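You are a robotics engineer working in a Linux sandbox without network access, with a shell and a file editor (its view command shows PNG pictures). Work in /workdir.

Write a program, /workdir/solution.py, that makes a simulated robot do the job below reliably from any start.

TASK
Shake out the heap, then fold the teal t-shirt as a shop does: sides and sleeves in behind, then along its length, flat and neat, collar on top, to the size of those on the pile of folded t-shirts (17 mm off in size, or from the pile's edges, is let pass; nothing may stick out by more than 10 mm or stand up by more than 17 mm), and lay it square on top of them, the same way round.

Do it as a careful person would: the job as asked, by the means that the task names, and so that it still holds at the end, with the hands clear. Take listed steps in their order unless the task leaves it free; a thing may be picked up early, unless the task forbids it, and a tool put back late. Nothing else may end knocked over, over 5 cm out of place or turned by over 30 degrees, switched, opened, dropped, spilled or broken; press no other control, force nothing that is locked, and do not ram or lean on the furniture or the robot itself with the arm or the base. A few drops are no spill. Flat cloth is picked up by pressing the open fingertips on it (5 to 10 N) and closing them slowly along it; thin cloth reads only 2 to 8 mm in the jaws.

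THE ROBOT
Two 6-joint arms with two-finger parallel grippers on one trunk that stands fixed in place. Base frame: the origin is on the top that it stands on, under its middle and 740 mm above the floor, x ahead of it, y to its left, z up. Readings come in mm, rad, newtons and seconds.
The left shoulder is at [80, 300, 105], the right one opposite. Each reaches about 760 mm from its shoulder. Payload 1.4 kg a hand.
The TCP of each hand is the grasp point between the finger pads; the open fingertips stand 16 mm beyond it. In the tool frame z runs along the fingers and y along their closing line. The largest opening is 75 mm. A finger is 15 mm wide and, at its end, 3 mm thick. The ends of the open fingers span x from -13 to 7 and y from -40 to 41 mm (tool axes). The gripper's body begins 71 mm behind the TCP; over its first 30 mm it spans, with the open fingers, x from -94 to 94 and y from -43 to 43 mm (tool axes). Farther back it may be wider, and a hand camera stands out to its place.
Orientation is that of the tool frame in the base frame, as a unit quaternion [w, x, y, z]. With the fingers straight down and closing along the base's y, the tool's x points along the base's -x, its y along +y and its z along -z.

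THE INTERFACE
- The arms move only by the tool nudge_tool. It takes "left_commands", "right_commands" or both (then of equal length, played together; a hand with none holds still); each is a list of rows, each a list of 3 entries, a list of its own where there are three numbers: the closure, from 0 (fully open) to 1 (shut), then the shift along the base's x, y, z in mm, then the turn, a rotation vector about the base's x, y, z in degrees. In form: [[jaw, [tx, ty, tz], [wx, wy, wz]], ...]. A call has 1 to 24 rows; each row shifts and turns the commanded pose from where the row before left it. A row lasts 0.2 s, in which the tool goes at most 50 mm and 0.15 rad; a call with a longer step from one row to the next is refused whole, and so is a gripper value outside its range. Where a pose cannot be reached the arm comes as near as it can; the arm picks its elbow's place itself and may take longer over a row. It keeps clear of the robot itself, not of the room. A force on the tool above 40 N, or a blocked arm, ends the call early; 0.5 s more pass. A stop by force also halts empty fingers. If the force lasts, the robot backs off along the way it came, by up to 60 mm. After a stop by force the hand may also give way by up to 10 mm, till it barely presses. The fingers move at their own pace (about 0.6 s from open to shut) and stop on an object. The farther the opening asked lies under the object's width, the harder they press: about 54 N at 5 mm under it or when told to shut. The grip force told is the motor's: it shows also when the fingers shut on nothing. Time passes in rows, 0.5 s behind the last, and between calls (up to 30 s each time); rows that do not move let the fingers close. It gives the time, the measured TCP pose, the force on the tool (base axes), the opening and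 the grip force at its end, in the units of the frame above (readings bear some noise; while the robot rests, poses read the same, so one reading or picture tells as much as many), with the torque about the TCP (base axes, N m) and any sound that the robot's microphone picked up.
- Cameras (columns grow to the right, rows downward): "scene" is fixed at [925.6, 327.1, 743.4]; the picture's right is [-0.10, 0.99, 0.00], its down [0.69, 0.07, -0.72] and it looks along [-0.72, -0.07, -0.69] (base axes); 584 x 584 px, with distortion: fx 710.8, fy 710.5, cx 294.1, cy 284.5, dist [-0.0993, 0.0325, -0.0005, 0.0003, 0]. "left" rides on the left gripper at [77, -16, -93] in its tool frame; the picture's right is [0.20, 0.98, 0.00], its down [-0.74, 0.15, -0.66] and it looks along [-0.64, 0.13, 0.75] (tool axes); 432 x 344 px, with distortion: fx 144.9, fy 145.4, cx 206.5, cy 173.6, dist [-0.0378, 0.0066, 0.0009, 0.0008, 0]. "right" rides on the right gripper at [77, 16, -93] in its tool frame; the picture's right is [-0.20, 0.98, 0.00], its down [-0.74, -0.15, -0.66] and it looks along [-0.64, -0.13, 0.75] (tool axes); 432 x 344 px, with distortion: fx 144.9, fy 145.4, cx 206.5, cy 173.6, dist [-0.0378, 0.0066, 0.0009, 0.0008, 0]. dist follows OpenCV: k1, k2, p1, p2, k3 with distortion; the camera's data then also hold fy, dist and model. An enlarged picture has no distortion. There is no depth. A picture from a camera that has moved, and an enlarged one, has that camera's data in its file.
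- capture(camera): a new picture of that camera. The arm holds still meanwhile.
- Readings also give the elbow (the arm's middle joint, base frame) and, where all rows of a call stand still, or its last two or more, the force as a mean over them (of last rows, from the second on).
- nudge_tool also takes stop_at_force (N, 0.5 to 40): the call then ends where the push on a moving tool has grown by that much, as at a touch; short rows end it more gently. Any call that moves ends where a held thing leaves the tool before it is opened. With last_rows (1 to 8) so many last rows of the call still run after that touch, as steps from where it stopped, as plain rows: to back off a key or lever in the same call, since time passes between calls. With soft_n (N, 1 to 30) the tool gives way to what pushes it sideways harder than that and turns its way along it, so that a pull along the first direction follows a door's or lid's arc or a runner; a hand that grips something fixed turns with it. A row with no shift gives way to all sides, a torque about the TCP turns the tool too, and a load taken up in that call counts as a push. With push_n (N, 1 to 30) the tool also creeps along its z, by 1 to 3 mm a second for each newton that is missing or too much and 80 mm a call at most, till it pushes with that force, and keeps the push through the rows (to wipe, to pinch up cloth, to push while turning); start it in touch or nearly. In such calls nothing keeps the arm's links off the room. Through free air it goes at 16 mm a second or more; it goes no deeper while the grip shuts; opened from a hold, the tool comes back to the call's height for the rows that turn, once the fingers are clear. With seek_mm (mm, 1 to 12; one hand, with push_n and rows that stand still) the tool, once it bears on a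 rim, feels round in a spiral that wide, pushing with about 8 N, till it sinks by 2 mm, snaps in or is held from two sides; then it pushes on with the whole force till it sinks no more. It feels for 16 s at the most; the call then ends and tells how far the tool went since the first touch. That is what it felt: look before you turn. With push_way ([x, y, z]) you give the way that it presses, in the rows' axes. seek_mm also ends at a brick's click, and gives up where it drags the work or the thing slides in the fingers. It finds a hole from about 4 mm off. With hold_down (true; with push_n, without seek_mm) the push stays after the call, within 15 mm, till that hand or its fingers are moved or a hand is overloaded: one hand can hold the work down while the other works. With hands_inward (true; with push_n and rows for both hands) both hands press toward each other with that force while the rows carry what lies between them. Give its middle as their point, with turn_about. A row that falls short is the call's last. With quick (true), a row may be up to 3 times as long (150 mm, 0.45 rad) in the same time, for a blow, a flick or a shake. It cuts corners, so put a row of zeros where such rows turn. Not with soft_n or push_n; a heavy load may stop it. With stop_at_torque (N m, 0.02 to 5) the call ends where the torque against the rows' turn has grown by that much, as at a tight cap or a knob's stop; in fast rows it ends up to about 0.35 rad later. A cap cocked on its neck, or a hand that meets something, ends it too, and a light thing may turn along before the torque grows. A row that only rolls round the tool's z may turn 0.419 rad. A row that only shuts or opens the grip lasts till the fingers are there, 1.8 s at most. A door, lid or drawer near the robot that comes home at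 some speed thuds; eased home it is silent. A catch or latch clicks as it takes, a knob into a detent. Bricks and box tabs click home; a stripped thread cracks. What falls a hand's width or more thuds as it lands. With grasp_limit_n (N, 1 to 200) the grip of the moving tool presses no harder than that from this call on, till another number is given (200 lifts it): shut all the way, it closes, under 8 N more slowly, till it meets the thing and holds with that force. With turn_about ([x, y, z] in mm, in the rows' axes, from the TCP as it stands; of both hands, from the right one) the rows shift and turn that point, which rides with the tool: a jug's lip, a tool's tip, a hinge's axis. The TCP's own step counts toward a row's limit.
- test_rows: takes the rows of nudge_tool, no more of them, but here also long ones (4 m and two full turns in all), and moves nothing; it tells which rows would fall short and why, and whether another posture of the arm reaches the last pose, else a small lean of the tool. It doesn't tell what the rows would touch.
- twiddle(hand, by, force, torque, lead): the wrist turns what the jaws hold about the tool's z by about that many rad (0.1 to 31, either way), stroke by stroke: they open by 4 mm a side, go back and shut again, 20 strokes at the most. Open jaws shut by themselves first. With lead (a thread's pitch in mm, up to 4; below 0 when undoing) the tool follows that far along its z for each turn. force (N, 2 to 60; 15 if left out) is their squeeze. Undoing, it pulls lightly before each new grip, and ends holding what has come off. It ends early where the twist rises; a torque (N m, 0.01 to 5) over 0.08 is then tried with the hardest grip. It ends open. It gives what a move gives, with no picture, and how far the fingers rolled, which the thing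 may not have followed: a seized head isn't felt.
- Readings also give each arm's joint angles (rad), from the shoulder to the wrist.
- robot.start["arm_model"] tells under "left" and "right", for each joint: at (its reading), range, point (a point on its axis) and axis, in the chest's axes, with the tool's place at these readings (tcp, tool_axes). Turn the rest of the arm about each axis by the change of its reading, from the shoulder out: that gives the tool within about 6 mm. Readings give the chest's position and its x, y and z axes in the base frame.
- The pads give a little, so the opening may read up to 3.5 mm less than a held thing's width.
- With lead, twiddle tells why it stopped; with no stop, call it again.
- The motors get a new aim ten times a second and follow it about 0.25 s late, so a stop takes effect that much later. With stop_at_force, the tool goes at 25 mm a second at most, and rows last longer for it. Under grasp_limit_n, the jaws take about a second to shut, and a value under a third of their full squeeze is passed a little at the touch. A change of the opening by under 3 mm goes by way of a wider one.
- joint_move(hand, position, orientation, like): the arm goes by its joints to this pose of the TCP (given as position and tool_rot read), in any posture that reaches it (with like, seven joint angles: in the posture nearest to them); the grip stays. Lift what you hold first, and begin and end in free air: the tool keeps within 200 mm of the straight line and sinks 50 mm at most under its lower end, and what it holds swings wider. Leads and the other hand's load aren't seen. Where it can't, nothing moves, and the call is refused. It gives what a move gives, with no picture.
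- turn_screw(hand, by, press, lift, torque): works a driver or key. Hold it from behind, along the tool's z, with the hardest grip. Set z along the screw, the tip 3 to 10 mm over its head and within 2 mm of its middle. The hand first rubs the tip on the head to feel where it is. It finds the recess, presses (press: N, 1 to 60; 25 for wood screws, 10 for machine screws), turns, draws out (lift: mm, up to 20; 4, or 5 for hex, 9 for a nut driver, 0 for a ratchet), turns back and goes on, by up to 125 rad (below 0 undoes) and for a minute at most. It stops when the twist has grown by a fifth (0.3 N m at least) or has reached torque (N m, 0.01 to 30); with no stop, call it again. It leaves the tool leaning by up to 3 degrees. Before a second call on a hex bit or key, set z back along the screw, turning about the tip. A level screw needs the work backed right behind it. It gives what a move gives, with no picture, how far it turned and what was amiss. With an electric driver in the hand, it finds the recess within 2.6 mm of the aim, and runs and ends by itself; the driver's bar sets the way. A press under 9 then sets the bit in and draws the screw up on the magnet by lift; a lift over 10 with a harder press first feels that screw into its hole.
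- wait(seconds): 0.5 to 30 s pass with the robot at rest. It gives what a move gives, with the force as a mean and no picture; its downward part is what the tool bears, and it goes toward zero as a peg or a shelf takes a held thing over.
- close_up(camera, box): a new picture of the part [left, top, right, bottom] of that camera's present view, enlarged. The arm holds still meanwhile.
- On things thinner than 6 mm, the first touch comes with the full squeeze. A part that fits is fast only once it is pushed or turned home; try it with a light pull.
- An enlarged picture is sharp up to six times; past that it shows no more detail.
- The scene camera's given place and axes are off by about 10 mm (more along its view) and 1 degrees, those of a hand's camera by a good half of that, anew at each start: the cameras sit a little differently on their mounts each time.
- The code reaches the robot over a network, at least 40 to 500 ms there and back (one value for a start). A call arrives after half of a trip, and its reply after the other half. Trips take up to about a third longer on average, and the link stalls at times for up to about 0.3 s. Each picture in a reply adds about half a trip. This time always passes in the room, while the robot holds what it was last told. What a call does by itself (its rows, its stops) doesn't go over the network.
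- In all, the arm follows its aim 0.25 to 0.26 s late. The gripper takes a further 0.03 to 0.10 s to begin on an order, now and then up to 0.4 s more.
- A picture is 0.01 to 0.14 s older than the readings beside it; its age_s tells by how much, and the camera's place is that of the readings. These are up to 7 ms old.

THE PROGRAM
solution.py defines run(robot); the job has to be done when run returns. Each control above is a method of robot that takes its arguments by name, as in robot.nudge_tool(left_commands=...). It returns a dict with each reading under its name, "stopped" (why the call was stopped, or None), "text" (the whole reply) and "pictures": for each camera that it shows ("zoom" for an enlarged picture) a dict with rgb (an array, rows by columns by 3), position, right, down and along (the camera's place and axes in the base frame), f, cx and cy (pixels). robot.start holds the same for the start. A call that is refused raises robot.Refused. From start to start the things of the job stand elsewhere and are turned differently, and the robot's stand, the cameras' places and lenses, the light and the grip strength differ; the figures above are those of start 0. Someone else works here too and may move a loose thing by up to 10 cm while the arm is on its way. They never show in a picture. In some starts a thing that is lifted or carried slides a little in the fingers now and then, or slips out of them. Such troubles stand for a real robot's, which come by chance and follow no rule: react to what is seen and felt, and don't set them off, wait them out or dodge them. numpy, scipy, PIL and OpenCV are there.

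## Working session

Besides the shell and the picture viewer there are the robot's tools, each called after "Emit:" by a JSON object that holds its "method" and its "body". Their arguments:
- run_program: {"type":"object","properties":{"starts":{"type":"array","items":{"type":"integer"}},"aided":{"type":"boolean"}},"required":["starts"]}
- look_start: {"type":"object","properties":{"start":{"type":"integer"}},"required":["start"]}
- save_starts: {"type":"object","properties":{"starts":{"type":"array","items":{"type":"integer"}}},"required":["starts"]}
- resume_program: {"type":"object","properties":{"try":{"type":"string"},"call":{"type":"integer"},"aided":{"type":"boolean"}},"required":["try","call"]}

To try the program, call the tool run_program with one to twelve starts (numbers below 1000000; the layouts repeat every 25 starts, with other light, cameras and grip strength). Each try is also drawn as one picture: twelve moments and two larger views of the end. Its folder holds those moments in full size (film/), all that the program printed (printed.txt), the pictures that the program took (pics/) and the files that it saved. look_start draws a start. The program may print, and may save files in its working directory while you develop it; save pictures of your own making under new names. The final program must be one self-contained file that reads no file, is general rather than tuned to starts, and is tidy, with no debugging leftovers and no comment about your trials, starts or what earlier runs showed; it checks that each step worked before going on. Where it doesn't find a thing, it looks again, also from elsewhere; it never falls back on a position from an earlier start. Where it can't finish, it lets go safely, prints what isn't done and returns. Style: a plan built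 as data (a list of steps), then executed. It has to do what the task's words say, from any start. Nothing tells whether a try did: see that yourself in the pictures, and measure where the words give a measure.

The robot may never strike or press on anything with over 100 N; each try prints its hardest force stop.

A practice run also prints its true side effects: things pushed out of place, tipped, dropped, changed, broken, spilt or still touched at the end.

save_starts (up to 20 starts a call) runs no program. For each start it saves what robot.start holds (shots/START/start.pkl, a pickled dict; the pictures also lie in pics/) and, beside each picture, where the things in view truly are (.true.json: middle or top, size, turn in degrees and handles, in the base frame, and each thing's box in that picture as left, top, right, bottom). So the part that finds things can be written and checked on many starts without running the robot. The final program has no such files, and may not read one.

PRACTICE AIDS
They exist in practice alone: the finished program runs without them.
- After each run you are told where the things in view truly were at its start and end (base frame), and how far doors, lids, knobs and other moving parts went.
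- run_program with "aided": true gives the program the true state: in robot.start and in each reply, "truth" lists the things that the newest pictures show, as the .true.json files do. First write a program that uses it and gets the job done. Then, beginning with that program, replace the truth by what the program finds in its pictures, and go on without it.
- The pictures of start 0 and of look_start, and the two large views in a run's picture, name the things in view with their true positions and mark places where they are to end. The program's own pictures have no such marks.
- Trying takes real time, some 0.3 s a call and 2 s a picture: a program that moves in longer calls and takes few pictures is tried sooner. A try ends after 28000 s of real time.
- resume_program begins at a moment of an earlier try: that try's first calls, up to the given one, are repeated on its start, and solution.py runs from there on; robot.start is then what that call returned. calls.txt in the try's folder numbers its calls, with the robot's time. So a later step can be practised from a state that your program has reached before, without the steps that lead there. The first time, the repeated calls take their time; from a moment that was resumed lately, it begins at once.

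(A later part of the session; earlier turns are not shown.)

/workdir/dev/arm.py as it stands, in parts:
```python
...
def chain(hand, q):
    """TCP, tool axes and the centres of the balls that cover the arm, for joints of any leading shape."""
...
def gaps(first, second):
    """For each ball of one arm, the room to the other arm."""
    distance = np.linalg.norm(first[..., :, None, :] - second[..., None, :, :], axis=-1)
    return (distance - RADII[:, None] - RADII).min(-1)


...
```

```bash
cd /workdir; cat dev/bot3.py; cat dev/bot2.py; cat dev/kin.py; cat dev/geo.py; cat dev/see.py; cat dev/srect.py; cat dev/lg.sh dev/two.sh; cat dev/mock.py
```

```text
from kin import *
from geo import project
np.set_printoptions(linewidth=220,suppress=True)
DEAD=np.array([.008,.012,.017,.018,.012,.02]); SAG=np.array([0,-.002,.005,0,0,0])
HANDS=('left','right')
def wxyz(R): x,y,z,w=Rot.from_matrix(R).as_quat(); return [float(w),float(x),float(y),float(z)]
def like(h,q): s=-1 if h=='left' else 1; return [float(v) for v in(s*q[0],q[1],0,q[2],q[3],s*q[4]+math.pi/2,s*q[5])]
def wrap(a,m=360): return (a+m/2)%m-m/2
def lean(h,p,yaw=None,m=0.09):
    "joints for the least outward lean that reaches p; yaw = heading of the hand"
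    az=azim(h,p); roll=0 if yaw is None else np.clip(wrap(az-yaw),-108,108)
    for t in np.arange(0,170,1.):
        q=ik(h,p,ori(az,t,roll))
        if margin(q)>m: return q
    raise ValueError(f'{h} cannot reach {p}')
def level(h,p,yaw=None,m=0.07,top=45):
    "heading and tilt with a level closing line, heading as near as can be to yaw (mod 180)"
    az=azim(h,p); d=0 if yaw is None else wrap(yaw-az,180)
    for k in np.arange(1,-.01,-.1):
        for t in range(0,46,2):
            R=ori(az+d*k,t)
            if all(margin(ik(h,[p[0],p[1],z],R))>m for z in(p[2],p[2]+top)): return az+d*k,t
    raise ValueError(f'{h} cannot pinch at {p}')
RADII=np.array([48,48,48,72,28,28,28,28,28,40,62,25,25,15,22,16,13,12.])
def balls(h,q):
    p,R,(s,e,w,c)=fk(h,q,True); sg=-1 if h=='left' else 1
    return np.vstack([np.linspace(s,e,6)[2:],np.linspace(e,w,7)[1:],c,p+np.array([[0,0,-150],[0,0,-100],[70,0,-90],[-70,0,-90],[0,0,-45],[0,0,0],[85,16*sg,-100]])@R.T])
def gap(A,B): return (np.linalg.norm(A[:,None]-B[None],axis=2)-RADII[:,None]-RADII).min()
def stances(h,p,yaw,top=55):
    "ways to stand at p with a level closing line: (cost, heading, tilt, balls)"
    az=azim(h,p); d=0 if yaw is None else wrap(yaw-az); out=[]
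    for e in range(-90,91,10):
        if abs(d+e)>100: continue
        for t in range(0,43,3):
            R=ori(az+d+e,t); Q=[ik(h,[p[0],p[1],p[2]+z],R) for z in(0,top)]
            if min(map(margin,Q))>.06: out.append((abs(e)*(.3 if yaw is None else 1)+.4*t,az+d+e,t,balls(h,Q[0]),balls(h,Q[1])))
    if not out: raise ValueError(f'{h} cannot pinch at {p}')
    return sorted(out,key=lambda v:v[0])
def choose(T,z):
    S={h:stances(h,[q[0],q[1],z],yaw) for h,(q,yaw) in T.items()}
    if len(S)==1: return {h:v[0][1:3] for h,v in S.items()}
    best=(1e9,)
    for a in S['left'][:150]:
        for c in S['right'][:150]:
            if a[0]+c[0]>=best[0]: break
            g=min(gap(a[3],c[3]),gap(a[4],c[4])); v=a[0]+c[0]+1.5*max(0,70-g)
            if v<best[0]: best=(v,a,c,g)
    say('  gap',round(best[3]))
    return {'left':best[1][1:3],'right':best[2][1:3]}
def least(h,p,roll,lo=0):
    az=azim(h,p)
    for t in range(lo,170):
        q=ik(h,p,ori(az,t,roll))
        if margin(q)>.09: return t,q
    return None,None
class Stop(Exception): pass
class B3:
    def __init__(s,robot):
        s.robot=robot; s.truth=robot.start.get('truth'); s.last=robot.start; s.log=[]
        if 'left_position' not in s.last: s.last=robot.wait(seconds=.5)
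        s.q={h:joints(h,s.last) for h in BASE}; s.cmd={h:s.q[h].copy() for h in BASE}; s.dir={h:np.zeros(6) for h in BASE}
        s.jaw={h:1.0 if s.last[h+'_gripper_force']>10 else min(1,max(0,1-s.last[h+'_opening']/75)) for h in BASE}
        s.yaw={h:None for h in BASE}
    def sync(s):
        for h in HANDS: s.jump(h,np.clip(s.q[h]+[0,-.02,0,0,0,0],LO+.03,HI-.03))
    def teal(s): return next((t for t in s.truth or [] if 'teal' in t['name']),None)
    def pose(s,h): return fk(h,s.q[h])
    def pos(s,h): return fk(h,s.q[h])[0]
    def at(s,h): return np.array(s.last[h+'_position'])
    def note(s,r,hs,tag,t):
        s.last=r; s.truth=r.get('truth',s.truth)
        extra=[l for l in r['text'].split('\n') if not any(l.startswith(x) for x in('left_','right_','time_s','chest','left joints','right joints','hardest','stops so','stopped'))]
        f=lambda v:','.join(str(int(round(x))) for x in v)
        msg=f"{tag} t={r['time_s']} r{time.time()-t:.0f}"
        for h in hs: msg+=f" | {h[0]} {f(s.at(h))} e {f(s.at(h)-s.pos(h))} F {f(r[h+'_force'])} op {r[h+'_opening']}"
        say(msg,r['stopped'] or '',extra or '')
        s.log.append({x:y for x,y in r.items() if x!='pictures'}|{'q':dict(s.q),'cmd':dict(s.cmd),'tag':tag})
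    def jump(s,h,q):
        q=np.array(q,float); s.dir[h]=np.zeros(6); p,R=fk(h,q); t=time.time()
        r=s.robot.joint_move(hand=h,position=[float(v) for v in p],orientation=wxyz(R),like=like(h,q)); s.q[h]=q; s.cmd[h]=q; s.note(r,[h],'jump',t)
    def play(s,paths,tag='',**k):
        "paths: hand -> list of joints, or of (joints, jaw)"
        n=max(len(v) for v in paths.values()); C={h:[] for h in paths}; lim=(145,.44) if k.get('quick') else (49,.148)
        prev={h:s.cmd[h] for h in paths}; was={h:joints(h,s.last) for h in paths}
        for i in range(n):
            nxt={}
            for h,v in paths.items():
                q=v[min(i,len(v)-1)]
                if isinstance(q,tuple): q,s.jaw[h]=q
                if q is not s.q[h]: s.dir[h]=np.clip(s.dir[h]+(q-was[h])/.006,-1,1)
                s.q[h]=was[h]=q
                nxt[h]=np.clip(q+DEAD*s.dir[h]-SAG,LO+.01,HI-.01)
            m=1
            def fits(h):
                P=[fk(h,prev[h]+(nxt[h]-prev[h])*u/m) for u in range(m+1)]
                return all(np.linalg.norm(a[0]-b[0])<lim[0] and Rot.from_matrix(b[1]@a[1].T).magnitude()<lim[1] for a,b in zip(P,P[1:]))
            while not all(fits(h) for h in paths): m+=1
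            for h in paths: C[h]+=[(prev[h]+(nxt[h]-prev[h])*(u+1)/m,s.jaw[h]) for u in range(m)]
            prev=nxt
        n=len(next(iter(C.values())))
        for a in range(0,n,24):
            args={}
            for h,v in C.items():
                rows=[]; p0,Ra=fk(h,s.cmd[h])
                for c,j in v[a:a+24]:
                    p,R=fk(h,c); rows.append([float(j),[float(x) for x in p-p0],[float(x) for x in Rot.from_matrix(R@Ra.T).as_rotvec(degrees=True)]]); p0,Ra=p,R; s.cmd[h]=c
                args[h+'_commands']=rows
            t=time.time(); r=s.robot.nudge_tool(**args,**k); s.note(r,paths,tag,t)
            if r['stopped'] or 'out of reach' in r['text'] or 'commanded pose is now' in r['text']:
                for h in paths: s.q[h]=joints(h,r); s.cmd[h]=s.q[h].copy(); s.dir[h]=np.zeros(6)
                s.save(); raise Stop(r['stopped'])
        return r
    def carry(s,P,tag='carry',step=30,yaw=None,n=None,follow=True,**k):
        "P: hand -> waypoints (same count); hands stay in step; yaw: hand -> heading at the end"
        W={h:np.array([s.pos(h)]+list(v),float) for h,v in P.items()}
        d=np.r_[0,np.cumsum(np.max([np.linalg.norm(np.diff(w,axis=0),axis=1) for w in W.values()],0)+1e-6)]
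        n=n or math.ceil(d[-1]/step); t=np.linspace(0,d[-1],n+1)[1:]; X={}
        pts={h:np.stack([np.interp(np.r_[0,t],d,w[:,i]) for i in range(3)],1) for h,w in W.items()}
        turn=np.zeros(n+1)
        if len(W)==2 and follow: e=pts['left']-pts['right']; turn=np.degrees(np.unwrap(np.arctan2(e[:,1],e[:,0]))); turn-=turn[0]
        for h,w in W.items():
            y0=s.yaw[h] if s.yaw[h] is not None else azim(h,w[0]); Y=y0+turn+(np.r_[0,t]/d[-1]*(yaw[h]-y0) if yaw else 0); s.yaw[h]=Y[-1]
            r0=wrap(azim(h,w[0])-y0); A=np.degrees(np.unwrap([math.radians(azim(h,p)) for p in pts[h]]))
            X[h]=[(p,np.clip(r0+(a-A[0])-(y-y0),-108,108)) for p,a,y in zip(pts[h],A,Y)][1:]
            say('  roll',h,round(r0),round(r0+A[-1]-A[0]-Y[-1]+y0))
        paths={h:[] for h in W}; lo={h:round(math.degrees(math.acos(min(1,-s.pose(h)[1][2,2])))) for h in W}
        for i in range(n):
            opts={}
            for h in W:
                o=[least(h,*X[h][i],max(0,lo[h]+e)) for e in(-5,0,7)]; o=[v for v in o if v[1] is not None] or [least(h,*X[h][i])]
                if o[0][1] is None: raise ValueError(f'{h} cannot reach {X[h][i]}')
                opts[h]=[(tt,q,balls(h,q)) for tt,q in o]
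            if len(W)==2: pick=dict(zip(HANDS,min(((a,c) for a in opts['left'] for c in opts['right']),key=lambda v:v[0][0]+v[1][0]+4*max(0,70-gap(v[0][2],v[1][2])))))
            else: pick={h:o[0] for h,o in opts.items()}
            for h,(tt,q,_) in pick.items(): lo[h]=tt; paths[h].append(q)
        if len(W)==2: say('  gap',round(min(gap(balls('left',a),balls('right',c)) for a,c in zip(paths['left'],paths['right']))))
        return s.play(paths,tag,**k)
    def travel(s,Q,tag='travel'):
        def tucked(h,q):
            p,R=fk(h,q); a=math.radians(azim(h,p)); r=min(np.hypot(*(p-BASE[h])[:2]),330)
            return least(h,[*(BASE[h][:2]+r*np.array([math.cos(a),math.sin(a)])),max(p[2],150)],math.degrees(q[5]))[1]
        ways={}
        for h in HANDS:
            a=s.q[h]; c=Q.get(h)
            ways[h]=[[a]] if c is None else [[a,c],[a,tucked(h,c),c],[a,tucked(h,a),c],[a,tucked(h,a),tucked(h,c),c]]
            ways[h]=[w for w in ways[h] if all(q is not None for q in w)]
        def spread(w,n=12):
            w=np.array(w); d=np.r_[0,np.cumsum(np.abs(np.diff(w,axis=0)).max(1)+1e-6)]
            return [np.array([np.interp(t,d,w[:,i]) for i in range(6)]) for t in np.linspace(0,d[-1],n+1)],d[-1]
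        S={h:[(lambda v:(v[0],v[1],[balls(h,q) for q in v[0]]))(spread(w)) for w in ways[h]] for h in HANDS}
        best=None; n=13; I=list(range(n))
        for a in S['left']:
            for c in S['right']:
                for k,(i,j) in enumerate([(I,I),(I+[n-1]*n,[0]*n+I),([0]*n+I,I+[n-1]*n)]):
                    g=[gap(a[2][x],c[2][y]) for x,y in zip(i,j)]
                    v=(a[1]+c[1] if k else max(a[1],c[1]))+.2*max(0,min(70,g[0],g[-1])-min(g))
                    if best is None or v<best[0]: best=(v,[a[0][x] for x in i],[c[0][y] for y in j],min(g))
        say('  gap',round(best[3]))
        return s.play({h:[q for q in v[1:]] for h,v in zip(HANDS,best[1:3]) if h in Q},tag)
    def pic(s,c):
        r=s.robot.capture(camera=c); s.truth=r.get('truth',s.truth); return r['pictures'][c]
    def save(s): pickle.dump({'log':s.log},open('log.pkl','wb'))
    def pinch(s,T,jaw=.5,z=0,look=False,deep=8,far=True):
        "T: hand -> (xy, yaw)"
        C=choose(T,z+8); R={h:ori(*C[h]) for h in T}; at=lambda h,zz:ik(h,[*T[h][0][:2],z+zz],R[h]); say('  stance',{h:np.round(v) for h,v in C.items()})
        Q={}
        for h in T:
            s.yaw[h]=C[h][0]; p=[*T[h][0][:2],z+85]; Q[h]=ik(h,p,R[h]) if margin(ik(h,p,R[h]))>.05 else least(h,p,wrap(azim(h,p)-C[h][0]),C[h][1])[1]
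        if far: s.travel(Q,'over')
        s.play({h:[(at(h,63),jaw)] for h in T},'hover')
        if look:
            for h in T: s.pic(h)
        low={h:-(deep-2+max(0,np.hypot(*(T[h][0][:2]-BASE[h][:2]))-200)/40)+16*math.cos(math.radians(C[h][1]))+13*math.sin(math.radians(C[h][1]))+(3 if h=='right' else 0) for h in T}
        s.play({h:[at(h,zz) for zz in np.r_[50,low[h]+30,np.linspace(low[h]+22,low[h],5)]] for h in T},'down')
        s.floor={h:s.at(h)[2] for h in T}
        s.play({h:[(s.q[h],1)] for h in T},'close')
        for k in(1,2):
            bad=[h for h in T if s.last[h+'_opening']<.8]
            if not bad: break
            s.play({h:[(at(h,45),jaw)]*3+[at(h,zz) for zz in np.linspace(low[h]+22,low[h]-6*k,5)] for h in bad},'again')
            s.play({h:[(s.q[h],1)] for h in bad},'close')
        return all(s.last[h+'_opening']>=.8 for h in T)
    def drop(s,hs,jaw=.6,d=None):
        s.play({h:[(s.q[h],jaw)] for h in hs},'open')
        s.carry({h:[s.pos(h)+(d[h] if d else [0,0,0]),s.pos(h)+(d[h] if d else 0)+[0,0,80]] for h in hs},'up')
    def clear(s):
        s.travel({'right':np.array([0.1,-0.2,1.2,1.3,0,0]),'left':np.array([0.9,-0.15,1.0,1.44,0,0])},'clear'); s.yaw={h:None for h in BASE}
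def look(b,P=None):
    P=P or [[x,y,0] for x in(150,620) for y in(-40,480)]
    d=b.scene; uv=project(d,np.array(P,float)); lo=uv.min(0); hi=uv.max(0); H,W=d['rgb'].shape[:2]
    r=b.robot.close_up(camera='scene',box=[int(max(0,lo[0])),int(max(0,lo[1])),int(min(W,hi[0])),int(min(H,hi[1]))]); b.truth=r.get('truth',b.truth); info(b)
def info(b): t=b.teal(); say('   ',str([t['own_corners'],t['neck'],t['corners']]).replace('.0','').replace(' ',''),t['lies_open'],t['top_z'])
Z=np.array([0,0,1.]); BOX=[[x,y,0] for x in(130,660) for y in(-110,480)]
def frame(deg): a=math.radians(deg); d=np.array([math.cos(a),math.sin(a),0]); return d,np.array([-d[1],d[0],0])
def place(H,a): d,w=frame(a); return lambda s,t,z=0:np.r_[H[:2],0]+d*s+w*t+Z*z
def arc(p,q,top,end=26):
    p=np.r_[p[:2],0]; q=np.r_[q[:2],0]
    return [p+(q-p)*(1-math.cos(t))/2+Z*(end+top*math.sin(t)) for t in np.linspace(0,math.pi,9)[1:]]
def begin(robot,run=None,tag=None,yaw=None):
    b=B3(robot); b.scene=pickle.load(open('/workdir/shots/8/start.pkl','rb'))['pictures']['scene']
    if run is None: b.sync(); return b
    L=[l for l in pickle.load(open(f'/workdir/runs/{run}_start8/log.pkl','rb'))['log'] if l['tag']==(tag or l['tag'])][-1]; b.q=dict(L['q']); b.cmd=dict(L['cmd'])
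    if yaw: b.yaw=yaw; b.jaw={h:1. for h in HANDS}
    return b
def truth(b):
    t=b.teal(); C=np.array(t['own_corners'],float); N=np.array(t['neck'],float); H=C[:2].mean(0); return H,math.degrees(math.atan2(*(N-H)[1::-1]))
from kin import *
from geo import project
np.set_printoptions(linewidth=220,suppress=True)
DEAD=np.array([.009,.012,.017,.020,.014,.046]); SAG=np.array([0,-.002,.005,0,0,0])
def wxyz(R): x,y,z,w=Rot.from_matrix(R).as_quat(); return [float(w),float(x),float(y),float(z)]
def like(h,q): s=-1 if h=='left' else 1; return [float(v) for v in(s*q[0],q[1],0,q[2],q[3],s*q[4]+math.pi/2,s*q[5])]
def lean(h,p,yaw=None,lo=0,m=0.09,roll=0):
    "least outward lean that reaches p; yaw = heading of the hand"
    az=azim(h,p)
    for t in np.arange(lo,170,1.):
        R=ori(az,t,roll if yaw is None else (az-yaw))
        if margin(ik(h,p,R))>m: return R
class B2:
    def __init__(s,robot):
        s.robot=robot; s.truth=robot.start.get('truth'); s.last=robot.start; s.log=[]
        if 'left_position' not in s.last: s.last=robot.wait(seconds=.5)
        s.q={h:joints(h,s.last) for h in BASE}; s.cmd={h:s.q[h].copy() for h in BASE}; s.dir={h:np.zeros(6) for h in BASE}
        s.jaw={h:1.0 if s.last[h+'_gripper_force']>10 else 1-s.last[h+'_opening']/75 for h in BASE}
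        s.jaw={h:min(1,max(0,j)) for h,j in s.jaw.items()}
    def teal(s): return next((t for t in s.truth or [] if 'teal' in t['name']),None)
    def pose(s,h): return fk(h,s.q[h])
    def pos(s,h): return fk(h,s.q[h])[0]
    def at(s,h): return np.array(s.last[h+'_position'])
    def note(s,r,hs,tag,t):
        s.last=r; s.truth=r.get('truth',s.truth)
        extra=[l for l in r['text'].split('\n') if not any(l.startswith(x) for x in('left_','right_','time_s','chest','left joints','right joints','hardest','stops so'))]
        msg=f"{tag} t={r['time_s']} real={time.time()-t:.0f}"
        for h in hs: msg+=f" | {h[0]} {s.at(h).round()} e{(s.at(h)-s.pos(h)).round()} q{((joints(h,r)-s.q[h])*1000).round()} F{np.round(r[h+'_force'])} op {r[h+'_opening']}".replace('.]',']').replace('. ',' ').replace('  ',' ').replace('  ',' ')
< truncated lines 235-299 >
...left',P); zoom(s,'scene',P); say(s.teal())
def look(b,P=None):
    P=P or [[x,y,0] for x in(170,620) for y in(-40,460)]
    from geo import project
    d=pickle.load(open('/workdir/shots/8/start.pkl','rb'))['pictures']['scene']; uv=project(d,np.array(P,float)); lo=uv.min(0); hi=uv.max(0)
    r=b.robot.close_up(camera='scene',box=[int(max(0,lo[0])),int(lo[1]),int(hi[0]),int(hi[1])]); b.truth=r.get('truth',b.truth); info(b)
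def arc(g,e,H,z0,z1,n):
    t=np.linspace(0,np.pi,n+1)[1:]; u=(1-np.cos(t))/2
    return [[*(g[:2]+(e[:2]-g[:2])*a),z0+(z1-z0)*a+H*np.sin(x)] for a,x in zip(u,t)]
def fold1(b,h,g,e,yaw=None,z=0,z1=28):
    b.pinch({h:(g,yaw)},z=z,look=False)
    d=np.linalg.norm(e[:2]-g[:2]); P=arc(g,e,0.33*d,b.floor[h],z1,int(d/20)+3)
    b.play({h:b.poses(h,P,[lean(h,p,yaw) for p in P])},'fold'); b.drop([h])
import numpy as np, math, time, pickle
from scipy.spatial.transform import Rotation as Rot
R0=np.diag([-1.,1,-1])
def rz(a): c,s=math.cos(a),math.sin(a); return np.array([[c,-s,0],[s,c,0],[0,0,1.]])
def ry(a): c,s=math.cos(a),math.sin(a); return np.array([[c,0,s],[0,1,0],[-s,0,c]])
def rx(a): c,s=math.cos(a),math.sin(a); return np.array([[1,0,0],[0,c,-s],[0,s,c]])
def ori(yaw,tilt,roll=0): return rz(math.radians(yaw))@ry(-math.radians(tilt))@R0@rz(math.radians(roll))
def quat(q): return Rot.from_quat([q[1],q[2],q[3],q[0]]).as_matrix()
L1,L2,L3,LT,OFF,BEND=264.0,252.25,74.0,166.0,44.5,0.2403
LO=np.array([-2.58,-0.75,0.035,-1.536,-1.535,-2.059]); HI=np.array([2.58,2.059,3.054,1.536,1.535,2.059])
BASE={'left':np.array([60.,300,105]),'right':np.array([60.,-300,105])}
def fk(side,q,links=False):
    A=rz(q[0]); b=BASE[side]
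    s=b+A@[20,0,0]; e=s+A@ry(q[1])@[0,0,L1]; w=e+A@ry(q[1]+q[2]-BEND)@[0,0,L2]
    B=A@ry(q[1]+q[2]+q[3]); c=w+B@[0,0,L3]
    R=B@rx(q[4])@rz(q[5]); p=c+R@[OFF,0,LT]
    return (p,R,[s,e,w,c]) if links else (p,R)
def ik(side,p,R):
    c=np.asarray(p,float)-R@[OFF,0,LT]-BASE[side]
    q0=math.atan2(c[1],c[0]); M=rz(-q0)@R
    phi=math.atan2(M[0,2],M[2,2])
    if phi<-0.8: phi+=2*math.pi
    N=ry(-phi)@M
    q4=math.atan2(-N[1,2],N[2,2]); q5=math.atan2(-N[0,1],N[0,0])
    r=math.hypot(c[0],c[1])-20-L3*math.sin(phi); z=c[2]-L3*math.cos(phi)
    d=math.hypot(r,z); k=(d*d-L1*L1-L2*L2)/(2*L1*L2)
    if abs(k)>1: return None
    g=math.acos(k); q1=math.atan2(r,z)-math.atan2(L2*math.sin(g),L1+L2*math.cos(g))
    return np.array([q0,q1,g+BEND,phi-q1-g-BEND,q4,q5])
def margin(q):
    if q is None: return -1
    return min((q-LO).min(),(HI-q).min(),q[2]-BEND-0.2)
def joints(side,r):
    a=r[side+'_joint angles']; s=-1 if side=='left' else 1
    return np.array([s*a[0],a[1],a[3],a[4],s*(a[5]-math.pi/2),s*a[6]])
def say(*a):
    with open('log.txt','a') as f: print(*a,file=f)
class Bot:
    def __init__(s,robot,cmd=None):
        s.robot=robot; s.last=robot.start; s.log=[]; s.truth=robot.start.get('truth')
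        if 'left_position' not in s.last: s.last=robot.wait(seconds=0.5)
        s.cmd=cmd or {h:s.read(h) for h in BASE}
        s.jaw={h:0.0 if s.last[h+'_opening']>60 else 1.0 for h in BASE}
    def read(s,h): return np.array(s.last[h+'_position']),quat(s.last[h+'_tool_rot'])
    def teal(s):
        for t in s.truth or []:
            if 'teal' in t['name']: return t
    def play(s,paths,tag='',**k):
        "paths: hand -> list of (p,R,jaw)"
        n=max(len(v) for v in paths.values())
        for a in range(0,n,24):
            args={}
            for h,v in paths.items():
                v=(list(v)+[v[-1]]*n)[:n][a:a+24]; rows=[]; p0,Ra=s.cmd[h]
                for p,R,j in v:
                    rows.append([float(j),[float(x) for x in p-p0],[float(x) for x in Rot.from_matrix(R@Ra.T).as_rotvec(degrees=True)]]); p0,Ra=p,R
                args[h+'_commands']=rows; s.cmd[h]=(np.array(p0,float),Ra); s.jaw[h]=j
            t=time.time(); r=s.robot.nudge_tool(**args,**k); s.last=r; s.truth=r.get('truth',s.truth)
            extra=[l for l in r['text'].split('\n') if not any(l.startswith(x) for x in('left_','right_','time_s','chest','left joints','right joints'))]
            msg=f"{tag} t={r['time_s']} real={time.time()-t:.1f}"
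            for h in paths:
                p,R=s.read(h); msg+=f" | {h} {p} err {(p-s.cmd[h][0]).round(1)} {Rot.from_matrix(R@s.cmd[h][1].T).as_rotvec(degrees=True).round(1)} F {r[h+'_force']} op {r[h+'_opening']}"
            say(msg,r['stopped'] or '',extra or '')
            s.log.append({x:y for x,y in r.items() if x!='pictures'}|{'cmd':dict(s.cmd),'tag':tag})
            if r['stopped'] or 'out of reach' in r['text'] or 'push_n' in k:
                for h in paths: s.cmd[h]=s.read(h)
                if r['stopped']: break
        return r
    def line(s,h,p,R=None,jaw=None,step=40,n=None,start=None):
        p0,Ra=start or s.cmd[h]; R=Ra if R is None else R; p=np.array(p,float); jaw=s.jaw[h] if jaw is None else jaw
        w=Rot.from_matrix(R@Ra.T).as_rotvec()
        n=n or max(1,math.ceil(np.linalg.norm(p-p0)/step),math.ceil(np.linalg.norm(w)/0.14))
        out=[(p0+(p-p0)*t,Rot.from_rotvec(w*t).as_matrix()@Ra,jaw) for t in np.arange(1,n+1)/n]
        m=min(margin(ik(h,a,b)) for a,b,_ in out)
        if m<0: print('!!! line out of reach',h,p,m)
        return out
    def jline(s,h,p,R,jaw=None,step=45):
        jaw=s.jaw[h] if jaw is None else jaw
        qa=ik(h,*s.cmd[h]); qb=ik(h,p,R); assert margin(qb)>0,(h,p,qb)
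        n=1
        while True:
            P=[fk(h,qa+(qb-qa)*t) for t in np.arange(n+1)/n]
            if all(np.linalg.norm(b[0]-a[0])<step and Rot.from_matrix(b[1]@a[1].T).magnitude()<0.145 for a,b in zip(P,P[1:])): return [(a,b,jaw) for a,b in P[1:]]
            n+=1
    def go(s,h,p,R=None,jaw=None,step=40,n=None,**k): return s.play({h:s.line(h,p,R,jaw,step,n)},'go',**k)
    def jgo(s,h,p,R,jaw=None,**k): return s.play({h:s.jline(h,p,R,jaw)},'jgo',**k)
    def grip(s,h,j,**k): return s.play({h:[(*s.cmd[h],j)]},'grip',**k)
    def pic(s,c):
        r=s.robot.capture(camera=c); s.truth=r.get('truth',s.truth); return r['pictures'][c]
    def save(s): pickle.dump({'log':s.log,'cmd':s.cmd},open('log.pkl','wb'))
def azim(h,p): d=np.asarray(p)[:2]-BASE[h][:2]; return math.degrees(math.atan2(d[1],d[0]))
def radial(h,p,lo=0,m=0.06,roll=0):
    for t in range(lo,170,2):
        R=ori(azim(h,p),t,roll)
        if margin(ik(h,p,R))>m: return R

SV={'left':[0.1,-0.21,1.16,1.44,0.2,-1.95],'right':[1.1,0.08,0.7,1.44,0.3,-1.95]}
PARK={'left':[0.3,-0.4,1.3,1.3,0,0],'right':[-0.2,-0.4,1.3,1.3,0,0]}
def J(b,h,q,**k): return b.jgo(h,*fk(h,np.array(q)),**k)
def info(b): t=b.teal(); say('   ',t['own_corners'],t['neck'],t['lies_open'],t['top_z'])
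def via(b,h,pts,step=40,jaw=None):
    out=[]; st=b.cmd[h]
    for p in pts:
        if not isinstance(p,tuple): p=(np.array(p,float),radial(h,p))
        a=b.jline(h,*p,jaw=jaw,step=step) if 0 else b.line(h,p[0],p[1],jaw,step,start=st); out+=a; st=a[-1][:2]
    return out
def track(b,h,P,jaw=None,lo=0):
    jaw=b.jaw[h] if jaw is None else jaw
    out=[]
    for p in P:
        p=np.array(p,float)
        for t in np.arange(lo,170,.5):
            R=ori(azim(h,p),t)
            if margin(ik(h,p,R))>0.07: break
        out.append((p,R,jaw))
    return out
def poly(pts,n):
    pts=np.array(pts,float); d=np.r_[0,np.cumsum(np.linalg.norm(np.diff(pts,axis=0),axis=1))]
    t=np.linspace(0,d[-1],n+1)[1:]; return np.stack([np.interp(t,d,pts[:,i]) for i in range(3)],1)
def pinch(b,h,q,R=None,jaw=0,look=True):
    p=np.array([q[0],q[1],70.]); R=radial(h,p,0) if R is None else R; b.jgo(h,p,R,jaw=jaw)
    if look: b.pic(h)
    b.go(h,[q[0],q[1],20],R)
    b.play({h:[(*b.cmd[h],j) for j in(jaw,1)]},'pinch',push_n=6,push_way=[0,0,-1])
def zoom(b,c,P,pad=10):
    from geo import project
    d=b.pic(c); uv=project(d,np.array(P,float)); lo=uv.min(0)-pad; hi=uv.max(0)+pad
    H,W=d['rgb'].shape[:2]
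    return b.robot.close_up(camera=c,box=[int(max(0,lo[0])),int(max(0,lo[1])),int(min(W,hi[0])),int(min(H,hi[1]))])['pictures']['zoom']
def both(b,f,tag='both',**k): return b.play({h:f(h) for h in BASE},tag,**k)
def up(b,hs,dz=70): b.play({h:b.line(h,b.cmd[h][0]+[0,0,dz],radial(h,b.cmd[h][0]+[0,0,dz]),n=3) for h in hs},'up')
import numpy as np,cv2,json,pickle
def project(p,P):
    P=np.asarray(P,float)-np.asarray(p['position'])
    z=P@np.asarray(p['along']); zz=np.maximum(z,1e-3)
    x=P@np.asarray(p['right'])/zz; y=P@np.asarray(p['down'])/zz
    d=p.get('dist')
    r2=x*x+y*y
    ok=(z>1)&(r2<(6 if p['f']<300 else 1))
    if d is not None:
        k1,k2,p1,p2,k3=d
        g=1+k1*r2+k2*r2*r2+k3*r2**3
        x,y=x*g+2*p1*x*y+p2*(r2+2*x*x),y*g+p1*(r2+2*y*y)+2*p2*x*y
    u=p['f']*x+p['cx']; v=p.get('fy',p['f'])*y+p['cy']
    return np.stack([np.where(ok,u,-1e4),np.where(ok,v,-1e4)],-1)
def top(p,x0=-300,x1=900,y0=-700,y1=800,s=2.0,z=0,grid=True):
    xs=np.arange(x1,x0,-s); ys=np.arange(y1,y0,-s)
    X,Y=np.meshgrid(xs,ys,indexing='ij')
    uv=project(p,np.stack([X,Y,np.full_like(X,z)],-1)).astype(np.float32)
    im=cv2.remap(np.ascontiguousarray(p['rgb'][...,::-1]),uv[...,0],uv[...,1],cv2.INTER_LINEAR)
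    if grid:
        for x in range(int(np.ceil(x0/100))*100,x1+1,100):
            r=int((x1-x)/s); cv2.line(im,(0,r),(im.shape[1],r),(255,255,255) if x==0 else (90,90,90),1); cv2.putText(im,str(x),(2,r-2),0,0.4,(0,255,255),1)
        for y in range(int(np.ceil(y0/100))*100,y1+1,100):
            c=int((y1-y)/s); cv2.line(im,(c,0),(c,im.shape[0]),(255,255,255) if y==0 else (90,90,90),1); cv2.putText(im,str(y),(c+2,12),0,0.4,(0,255,255),1)
    return im
def loadpic(path):
    p=json.load(open(path[:-4]+'.json')); p['rgb']=cv2.imread(path)[...,::-1].copy()
    for k in('position','right','down','along'): p[k]=np.array(p[k])
    return p
import sys,glob; sys.path.insert(0,'/workdir/dev')
from mont import *
import os
run=sys.argv[1]
d=sorted(glob.glob('/workdir/runs/%s*'%run))[-1] if run!='last' else sorted(glob.glob('/workdir/runs/*'))[-1]
pat=sys.argv[2] if len(sys.argv)>2 else '*'
cols=int(sys.argv[3]) if len(sys.argv)>3 else 3
H=int(sys.argv[4]) if len(sys.argv)>4 else 450
fs=[f for p in pat.split(',') for f in sorted(glob.glob(d+'/pics/'+p+'.png')+glob.glob(d+'/'+p+'.png')+glob.glob(d+'/'+p+'.jpg')) if '/000_' not in f and 'film.png' not in f]
if len(sys.argv)>5:
    a,b=sys.argv[5].split(':'); fs=fs[int(a) if a else None:int(b) if b else None]
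ims=[]
for f in fs:
    im=cv2.imread(f); k=H/max(im.shape[:2]); im=cv2.resize(im,None,fx=k,fy=k,interpolation=cv2.INTER_AREA if k<1 else cv2.INTER_CUBIC); ims.append(im)
h=max(i.shape[0] for i in ims); w=max(i.shape[1] for i in ims)
ims=[cv2.copyMakeBorder(i,0,h-i.shape[0],0,w-i.shape[1],0) for i in ims]
cv2.imwrite('/workdir/dev/m1.png',mont(ims,cols,None,[os.path.basename(f)[:-4] for f in fs])); print(d,len(fs))
# zooms of a run, rectified in a turned frame: srect.py RUN a:b x,y,deg [z] [s0,s1,t0,t1] [scale]
import sys,glob,math; sys.path.insert(0,'/workdir/dev')
from geo import *; from mont import mont
d=sorted(glob.glob('/workdir/runs/%s*'%sys.argv[1].replace('last','')))[-1]; a,b=[int(v) if v else None for v in sys.argv[2].split(':')]
x,y,deg=map(float,sys.argv[3].split(',')); z=float(sys.argv[4]) if len(sys.argv)>4 else 8
s0,s1,t0,t1=map(int,(sys.argv[5] if len(sys.argv)>5 else '-40,470,-250,250').split(',')); k=float(sys.argv[6]) if len(sys.argv)>6 else 1
D=np.array([math.cos(math.radians(deg)),math.sin(math.radians(deg)),0]); W=np.array([-D[1],D[0],0]); ims=[]
for f in sorted(glob.glob(d+'/pics/*zoom.png'))[a:b]:
    p=loadpic(f)
    if p['position'][2]>600: p['position']=p['position']+[8,24,0]
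    S,T=np.meshgrid(np.arange(s1,s0,-k),np.arange(t1,t0,-k),indexing='ij'); uv=project(p,np.array([x,y,z])+S[...,None]*D+T[...,None]*W).astype(np.float32)
    im=cv2.remap(np.ascontiguousarray(p['rgb'][...,::-1]),uv[...,0],uv[...,1],cv2.INTER_LINEAR); ov=im.copy()
    for s in range(-500,600,50): r=int((s1-s)/k); cv2.line(ov,(0,r),(2000,r),(255,255,255),1); cv2.putText(im,str(s),(2,r-2),0,.35,(0,255,255))
    for t in range(-500,600,50): c=int((t1-t)/k); cv2.line(ov,(c,0),(c,2000),(255,255,255),1); cv2.putText(im,str(t),(c+2,10),0,.35,(0,255,255))
    ims.append(cv2.addWeighted(im,.8,ov,.2,0))
cv2.imwrite('/workdir/dev/m1.png',mont(ims,min(len(ims),4)))
cd /workdir; date; d=$(ls -d runs/* | tail -1); grep -v '^  roll\|^  gap\|^jump\|^over\|^hover\|^up \|^clear' $d/log.txt | cut -c1-170; tail -1 $d/calls.txt; cat $d/printed.txt | tail -5
# last state of the last run: rectified and plain, plus optional earlier plain views
cd /workdir; r=$(ls -d runs/* | tail -1 | cut -c6-8); python dev/rect.py $r 1 ${2:-130,680,-60,490} 0.8 1 8; cp dev/m1.png /tmp/a.png; python dev/see.py last '*zoom' ${1:-1} 688 -${1:-1}: >/dev/null; python -c "
import cv2,numpy as np
a=cv2.imread('/tmp/a.png');b=cv2.imread('dev/m1.png');h=max(len(a),len(b));p=lambda i:cv2.copyMakeBorder(i,0,h-len(i),0,0,0);cv2.imwrite('dev/m1.png',np.hstack([p(b),p(a)]))"
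import sys,os,glob,runpy; sys.path.insert(0,'/workdir/dev')
from bot3 import *
class Mock:
    class Refused(Exception): pass
    def __init__(s,last):
        s.st=pickle.load(open('/workdir/shots/8/start.pkl','rb')); s.r=dict(last); s.r['pictures']=s.st['pictures']; s.start=s.r
        s.p={h:fk(h,joints(h,last)) for h in BASE}
    def out(s):
        r=dict(s.r,text='',stopped=None)
        for h in BASE:
            p,R=s.p[h]; q=ik(h,p,R); q=ik(h,p*.97+.03*BASE[h],R) if q is None else q; p=p.copy(); p[2]=max(p[2],18); q2=ik(h,p,R); q=q if q2 is None else q2
            r[h+'_position']=list(p); r[h+'_tool_rot']=wxyz(R); r[h+'_joint angles']=like(h,q); r[h+'_opening']=3.
        return r
    def nudge_tool(s,left_commands=None,right_commands=None,quick=False,**k):
        for h,c in(('left',left_commands),('right',right_commands)):
            for j,d,w in c or []:
                assert 0<=j<=1 and np.linalg.norm(d)<=50*(3 if quick else 1) and np.radians(np.linalg.norm(w))<=.15*(3 if quick else 1),(j,d,w)
                s.p[h]=(s.p[h][0]+d,Rot.from_rotvec(w,degrees=True).as_matrix()@s.p[h][1])
        s.r['time_s']=round(s.r['time_s']+.7+.2*len(left_commands or right_commands),1)
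        return s.out()
    def joint_move(s,hand,position,orientation,like=None): s.p[hand]=(np.array(position),quat(orientation)); return s.out()
    def wait(s,seconds): return s.out()
    def capture(s,camera): return dict(pictures=s.st['pictures'],truth=s.r['truth'])
    def close_up(s,camera,box): return dict(pictures={'zoom':None},truth=s.r['truth'])
d=sorted(glob.glob('/workdir/runs/'+sys.argv[1]+'*'))[0]
import ast,re
if os.path.exists(d+'/log.pkl'): last=[l for l in pickle.load(open(d+'/log.pkl','rb'))['log'] if l['tag']==os.environ.get('TAG',l['tag'])][-1]
os.makedirs('/tmp/mock_start8',exist_ok=True); os.chdir('/tmp/mock_start8'); open('log.txt','w')
runpy.run_path('/workdir/solution.py')['run'](Mock(last)); print('mock ok'); os.system('cut -c1-60 log.txt | tail -n '+(sys.argv[2] if len(sys.argv)>2 else '1'))
```

```bash
cd /workdir; python - <<'E'
import pickle,collections,re
for s in (8,1,12):
    D=pickle.load(open(f'runs/041_start{s}/data.pkl','rb'))
    print(len(D))
    c=collections.Counter(re.sub(r'-?\d+\.?\d*','N',t)[:260] for _,t in D)
    for k,v in c.most_common(12): print(v,repr(k))
for P,t in D[:12]: print(repr(t))
E
```

```text
450
320 'every row is in reach'
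48 'left hand would fall short: row N (row N: the arm would meet the other arm; short by N mm and N rad; another posture of the arm reaches the last pose)'
14 'right hand would fall short: row N (row N: the arm would meet the other arm; short by N mm and N rad; another posture of the arm reaches the last pose)'
12 'left hand would fall short: row N, N (row N: the arm would meet the other arm; short by N mm and N rad; another posture of the arm reaches the last pose)\nright hand would fall short: row N, N (row N: the arm would meet the other arm; short by N mm and N rad; a'
12 'left hand would fall short: row N, N, N (row N: the arm would meet the other arm; short by N mm and N rad; another posture of the arm reaches the last pose)\nright hand would fall short: row N, N (row N: the arm would meet the other arm; short by N mm and N rad'
5 'left hand would fall short: row N (row N: the arm would meet the other arm; short by N mm and N rad; another posture of the arm reaches the last pose)\nright hand would fall short: row N (row N: the arm would meet the other arm; short by N mm and N rad; another'
2 'right hand would fall short: row N, N (row N: the arm would meet the other arm; short by N mm and N rad; another posture of the arm reaches the last pose)'
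2 "right hand would fall short: row N, N (row N: the arm would meet the robot's body; short by N mm and N rad; another posture of the arm reaches the last pose)"
2 "right hand would fall short: row N, N, N, N, N, N, N, N, N, N, N, N, N, N, N, N, N, N, N, N (row N: the arm would meet the robot's body; short by N mm and N rad; another posture of the arm reaches the last pose)"
2 "right hand would fall short: row N, N, N, N, N (row N: the arm would meet the robot's body; short by N mm and N rad; another posture of the arm reaches the last pose)"
2 'left hand would fall short: row N, N (row N: the arm would meet the other arm; short by N mm and N rad; another posture of the arm reaches the last pose)'
2 "right hand would fall short: row N, N, N, N (row N: the arm would meet the robot's body; short by N mm and N rad; another posture of the arm reaches the last pose)"
450
333 'every row is in reach'
41 'left hand would fall short: row N (row N: the arm would meet the other arm; short by N mm and N rad; another posture of the arm reaches the last pose)'
9 'left hand would fall short: row N, N (row N: the arm would meet the other arm; short by N mm and N rad; another posture of the arm reaches the last pose)\nright hand would fall short: row N, N (row N: the arm would meet the other arm; short by N mm and N rad; a'
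8 'left hand would fall short: row N, N, N (row N: the arm would meet the other arm; short by N mm and N rad; another posture of the arm reaches the last pose)\nright hand would fall short: row N, N (row N: the arm would meet the other arm; short by N mm and N rad'
8 'right hand would fall short: row N (row N: the arm would meet the other arm; short by N mm and N rad; another posture of the arm reaches the last pose)'
7 'left hand would fall short: row N (row N: the arm would meet the other arm; short by N mm and N rad; another posture of the arm reaches the last pose)\nright hand would fall short: row N (row N: the arm would meet the other arm; short by N mm and N rad; another'
7 'left hand would fall short: row N, N, N (row N: the arm would meet the other arm; short by N mm and N rad; another posture of the arm reaches the last pose)\nright hand would fall short: row N (row N: the arm would meet the other arm; short by N mm and N rad; a'
2 'left hand would fall short: row N (row N: the arm would meet the other arm; short by N mm and N rad; another posture of the arm reaches the last pose)\nright hand would fall short: row N (row N: the arm would meet the other arm; short by N mm and N rad; no clea'
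2 'left hand would fall short: row N, N (row N: the arm would meet the other arm; short by N mm and N rad; another posture of the arm reaches the last pose)'
2 "right hand would fall short: row N, N, N, N (row N: the arm would meet the robot's body; short by N mm and N rad; another posture of the arm reaches the last pose)"
2 "right hand would fall short: row N, N, N (row N: the arm would meet the robot's body; short by N mm and N rad; another posture of the arm reaches the last pose)"
2 "right hand would fall short: row N, N, N, N, N, N, N (row N: the arm would meet the robot's body; short by N mm and N rad; another posture of the arm reaches the last pose)"
450
340 'every row is in reach'
44 'left hand would fall short: row N (row N: the arm would meet the other arm; short by N mm and N rad; another posture of the arm reaches the last pose)'
11 'left hand would fall short: row N, N (row N: the arm would meet the other arm; short by N mm and N rad; another posture of the arm reaches the last pose)\nright hand would fall short: row N, N (row N: the arm would meet the other arm; short by N mm and N rad; a'
11 'right hand would fall short: row N (row N: the arm would meet the other arm; short by N mm and N rad; another posture of the arm reaches the last pose)'
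5 'left hand would fall short: row N, N, N (row N: the arm would meet the other arm; short by N mm and N rad; another posture of the arm reaches the last pose)\nright hand would fall short: row N, N (row N: the arm would meet the other arm; short by N mm and N rad'
4 'left hand would fall short: row N (row N: the arm would meet the other arm; short by N mm and N rad; another posture of the arm reaches the last pose)\nright hand would fall short: row N (row N: the arm would meet the other arm; short by N mm and N rad; another'
3 "right hand would fall short: row N, N, N, N, N, N, N, N, N, N, N, N (row N: the arm would meet the robot's body; short by N mm and N rad; another posture of the arm reaches the last pose)"
2 "right hand would fall short: row N, N, N, N, N, N (row N: the arm would meet the robot's body; short by N mm and N rad; another posture of the arm reaches the last pose)"
2 'left hand would fall short: row N, N (row N: the arm would meet the other arm; short by N mm and N rad; another posture of the arm reaches the last pose)\nright hand would fall short: row N (row N: the arm would meet the other arm; short by N mm and N rad; anot'
2 "right hand would fall short: row N, N, N, N, N, N, N, N, N, N, N, N, N, N (row N: the arm would meet the robot's body; short by N mm and N rad; another posture of the arm reaches the last pose)"
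2 "right hand would fall short: row N, N (row N: the arm would meet the robot's body; short by N mm and N rad; another posture of the arm reaches the last pose)"
2 "right hand would fall short: row N, N, N, N, N, N, N (row N: the arm would meet the robot's body; short by N mm and N rad; another posture of the arm reaches the last pose)"
'right hand would fall short: row 4, 5, 6 (row 4: the arm would meet the other arm; short by 16.0 mm and 0.017 rad; another posture of the arm reaches the last pose)'
'every row is in reach'
'every row is in reach'
'every row is in reach'
'left hand would fall short: row 19 (row 19: the arm would meet the other arm; short by 5.0 mm and 0.0 rad; another posture of the arm reaches the last pose)'
'every row is in reach'
'every row is in reach'
'every row is in reach'
"right hand would fall short: row 4, 5, 6, 7, 8, 9, 10, 11, 12, 13, 14, 15 (row 4: the arm would meet the robot's body; short by 75.0 mm and 0.209 rad; another posture of the arm reaches the last pose)"
'left hand would fall short: row 16 (row 16: the arm would meet the other arm; short by 6.0 mm and 0.0 rad; another posture of the arm reaches the last pose)'
'every row is in reach'
'left hand would fall short: row 14 (row 14: the arm would meet the other arm; short by 3.0 mm and 0.0 rad; another posture of the arm reaches the last pose)'
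```

```bash
cd /workdir; cat > /tmp/a.py <<'E'
import sys; sys.path.insert(0,'/workdir/dev')
import pickle,re,numpy as np
from arm import *
np.set_printoptions(linewidth=220,suppress=True)
D=sum([pickle.load(open(f'runs/041_start{s}/data.pkl','rb')) for s in(8,1,12)],[])
ok=[];bad=[]
for P,t in D:
    g=gaps(chain('left',np.array(P['left']))[2],chain('right',np.array(P['right']))[2]).min(-1)
    if t.startswith('every'): ok.append(g.min())
    elif 'body' not in t:
        rows=[int(x) for m in re.findall(r'short: row ([\d, ]+)\(',t) for x in re.findall(r'\d+',m)]
        bad.append((min(rows),max(rows),g,t))
print(np.percentile(ok,[0,1,5,10,25,50,75,90]))
for a,c,g,t in bad[:40]: print(a,c,g.round().astype(int),re.findall(r'short by ([\d.]+)',t))
E
python /tmp/a.py
```

```text
[-117.85534167  -97.22416899  -76.64338634  -61.06346949  -23.33138541    0.15101099   27.65485723   47.        ]
14 14 [110  97  84  72  59  47  35  23  11   0 -11 -20 -29 -36 -39 -39 -39 -45 -49 -51] ['6.0']
19 19 [117 107  97  87  76  65  54  43  32  23  15   9   3   0  -6 -11 -13 -18 -30 -41] ['5.0']
21 21 [218 205 192 179 166 153 140 127 114 101  88  75  62  49  36  23  11  -2 -14 -25] ['3.0']
8 8 [ 96  84  73  62  51  41  31  22  13   6   0  -7 -16 -26 -36 -45 -50 -52 -48 -43] ['3.0']
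16 16 [162 149 136 123 110  98  85  72  59  46  33  21   8  -5 -17 -29 -42 -53 -65 -75] ['5.0']
21 21 [210 197 184 171 159 146 133 120 107  94  81  69  56  43  30  18   5  -7 -18 -26] ['4.0']
4 6 [  7  -5 -15 -26 -35 -44 -51 -57 -60 -61 -59 -55 -48 -41 -38 -36 -31 -34 -39 -41] ['37.0', '6.0']
18 18 [183 170 157 144 131 118 105  92  79  66  53  40  27  15   2 -11 -23 -34 -47 -60] ['5.0']
20 21 [151 138 125 112  99  86  73  60  47  34  21   9  -4 -15 -22 -20 -19 -10 -13 -24] ['8.0']
19 19 [ 75  64  54  44  35  26  17  10   3  -3  -7 -10 -12 -12 -11  -8  -4  -2   1   2] ['5.0']
14 14 [135 123 110  97  84  72  59  47  34  22  10  -2 -14 -24 -34 -42 -47 -48 -51 -58] ['5.0']
4 5 [ 41  36  32  29  26  24  22  18   8  -1  -9 -17 -25 -35 -45 -54 -62 -67 -67 -62] ['25.0', '22.0']
4 15 [ -8 -10 -11 -10  -8  -4  -1  -7 -13 -17 -20 -21 -21 -21 -20 -18 -14  -9  -5 -16] ['86.0']
21 21 [190 177 164 151 139 126 113 101  88  76  64  52  40  28  16   5  -5 -15 -23 -29] ['4.0']
19 19 [127 127 119 108  97  87  76  65  53  42  32  22  13   6  -1 -13 -21 -22 -20 -20] ['4.0']
21 23 [224 211 198 186 173 160 147 134 122 109  96  83  70  57  44  32  19   7  -5 -16] ['7.0', '7.0']
12 14 [111  98  85  72  60  47  34  22  10  -2 -14 -25 -36 -45 -50 -52 -56 -64 -70 -74] ['8.0', '7.0']
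19 19 [193 180 167 155 142 129 117 104  91  79  67  54  42  31  19   8  -2 -12 -20 -25] ['5.0']
13 13 [104  90  77  64  51  38  26  14   4  -5 -11 -13 -20 -23 -24 -22 -30 -37 -41 -48] ['5.0']
9 9 [ 74  61  48  35  22   9  -4 -16 -29 -41 -53 -63 -68 -64 -54 -45 -44 -41 -37 -30] ['5.0']
19 19 [175 162 150 137 125 112 100  87  75  63  51  39  27  16   6  -4 -13 -21 -30 -42] ['4.0']
16 16 [149 138 127 117 105  93  81  69  56  44  32  21   9  -2 -13 -23 -33 -42 -49 -55] ['4.0']
18 18 [100  97  94  92  90  89  88  85  75  66  56  43  30  17   4  -9 -22 -35 -48 -60] ['5.0']
19 19 [166 154 142 131 119 108  97  87  76  67  57  49  41  34  28  23  20  19  19  20] ['5.0']
21 23 [175 163 151 139 127 115 103  91  80  68  57  46  36  26  16   7  -1  -9 -15 -20] ['8.0', '6.0']
4 16 [-19 -21 -22 -22 -21 -19 -17 -13  -9  -4   1   7  13  13   4  -2  -4  -3  -1 -14] ['6.0', '117.0']
17 19 [158 146 134 122 110  98  86  75  64  53  43  33  24  16   5  -5 -15 -24 -33 -39] ['6.0', '6.0']
17 17 [130 118 105  93  82  70  59  48  38  30  23  18  15   4  -6 -15 -23 -30 -36 -40] ['5.0']
13 13 [ 120  108   97   85   74   63   52   39   26   13    0  -13  -26  -39  -52  -65  -78  -91 -104 -116] ['4.0']
3 4 [ -21  -33  -46  -58  -70  -82  -92 -100 -101  -96  -87  -76  -71  -61  -50  -37  -43  -51  -61  -64] ['13.0']
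15 15 [139 127 114 101  89  77  64  52  40  29  18   7  -3 -12 -19 -23 -25 -23 -19 -31] ['5.0']
18 18 [91 81 72 63 55 49 44 41 38 37 38 32 23 14  8  7  4  6 12 20] ['6.0']
9 9 [ 72  60  47  34  22   9  -3 -15 -26 -37 -46 -53 -55 -51 -50 -53 -53 -57 -55 -48] ['4.0']
4 4 [ 40  40  41  42  44  38  28  17   6  -4 -13 -20 -25 -30 -42 -53 -63 -68 -70 -74] ['36.0', '43.0']
20 20 [199 187 175 162 150 138 126 114 102  90  79  68  57  46  36  27  18   6  -5 -16] ['3.0']
20 20 [189 177 164 152 139 127 115 102  90  79  67  55  44  32  21  10   1 -11 -23 -34] ['4.0']
4 4 [ 3 10 19 19 17 17 18 21 25 28 31 35 27 19 14 11 12  7 -1 -9] ['28.0', '121.0']
16 16 [186 173 160 148 135 122 110  97  84  72  59  47  35  23  11   0 -10 -19 -27 -31] ['5.0']
16 16 [162 149 136 123 111  98  85  72  59  46  34  21   8  -4 -17 -29 -41 -53 -65 -75] ['6.0']
15 17 [132 121 110 100  90  80  71  62  54  47  40  35  30  27  25  24  22  21  21  18] ['7.0', '7.0']
```

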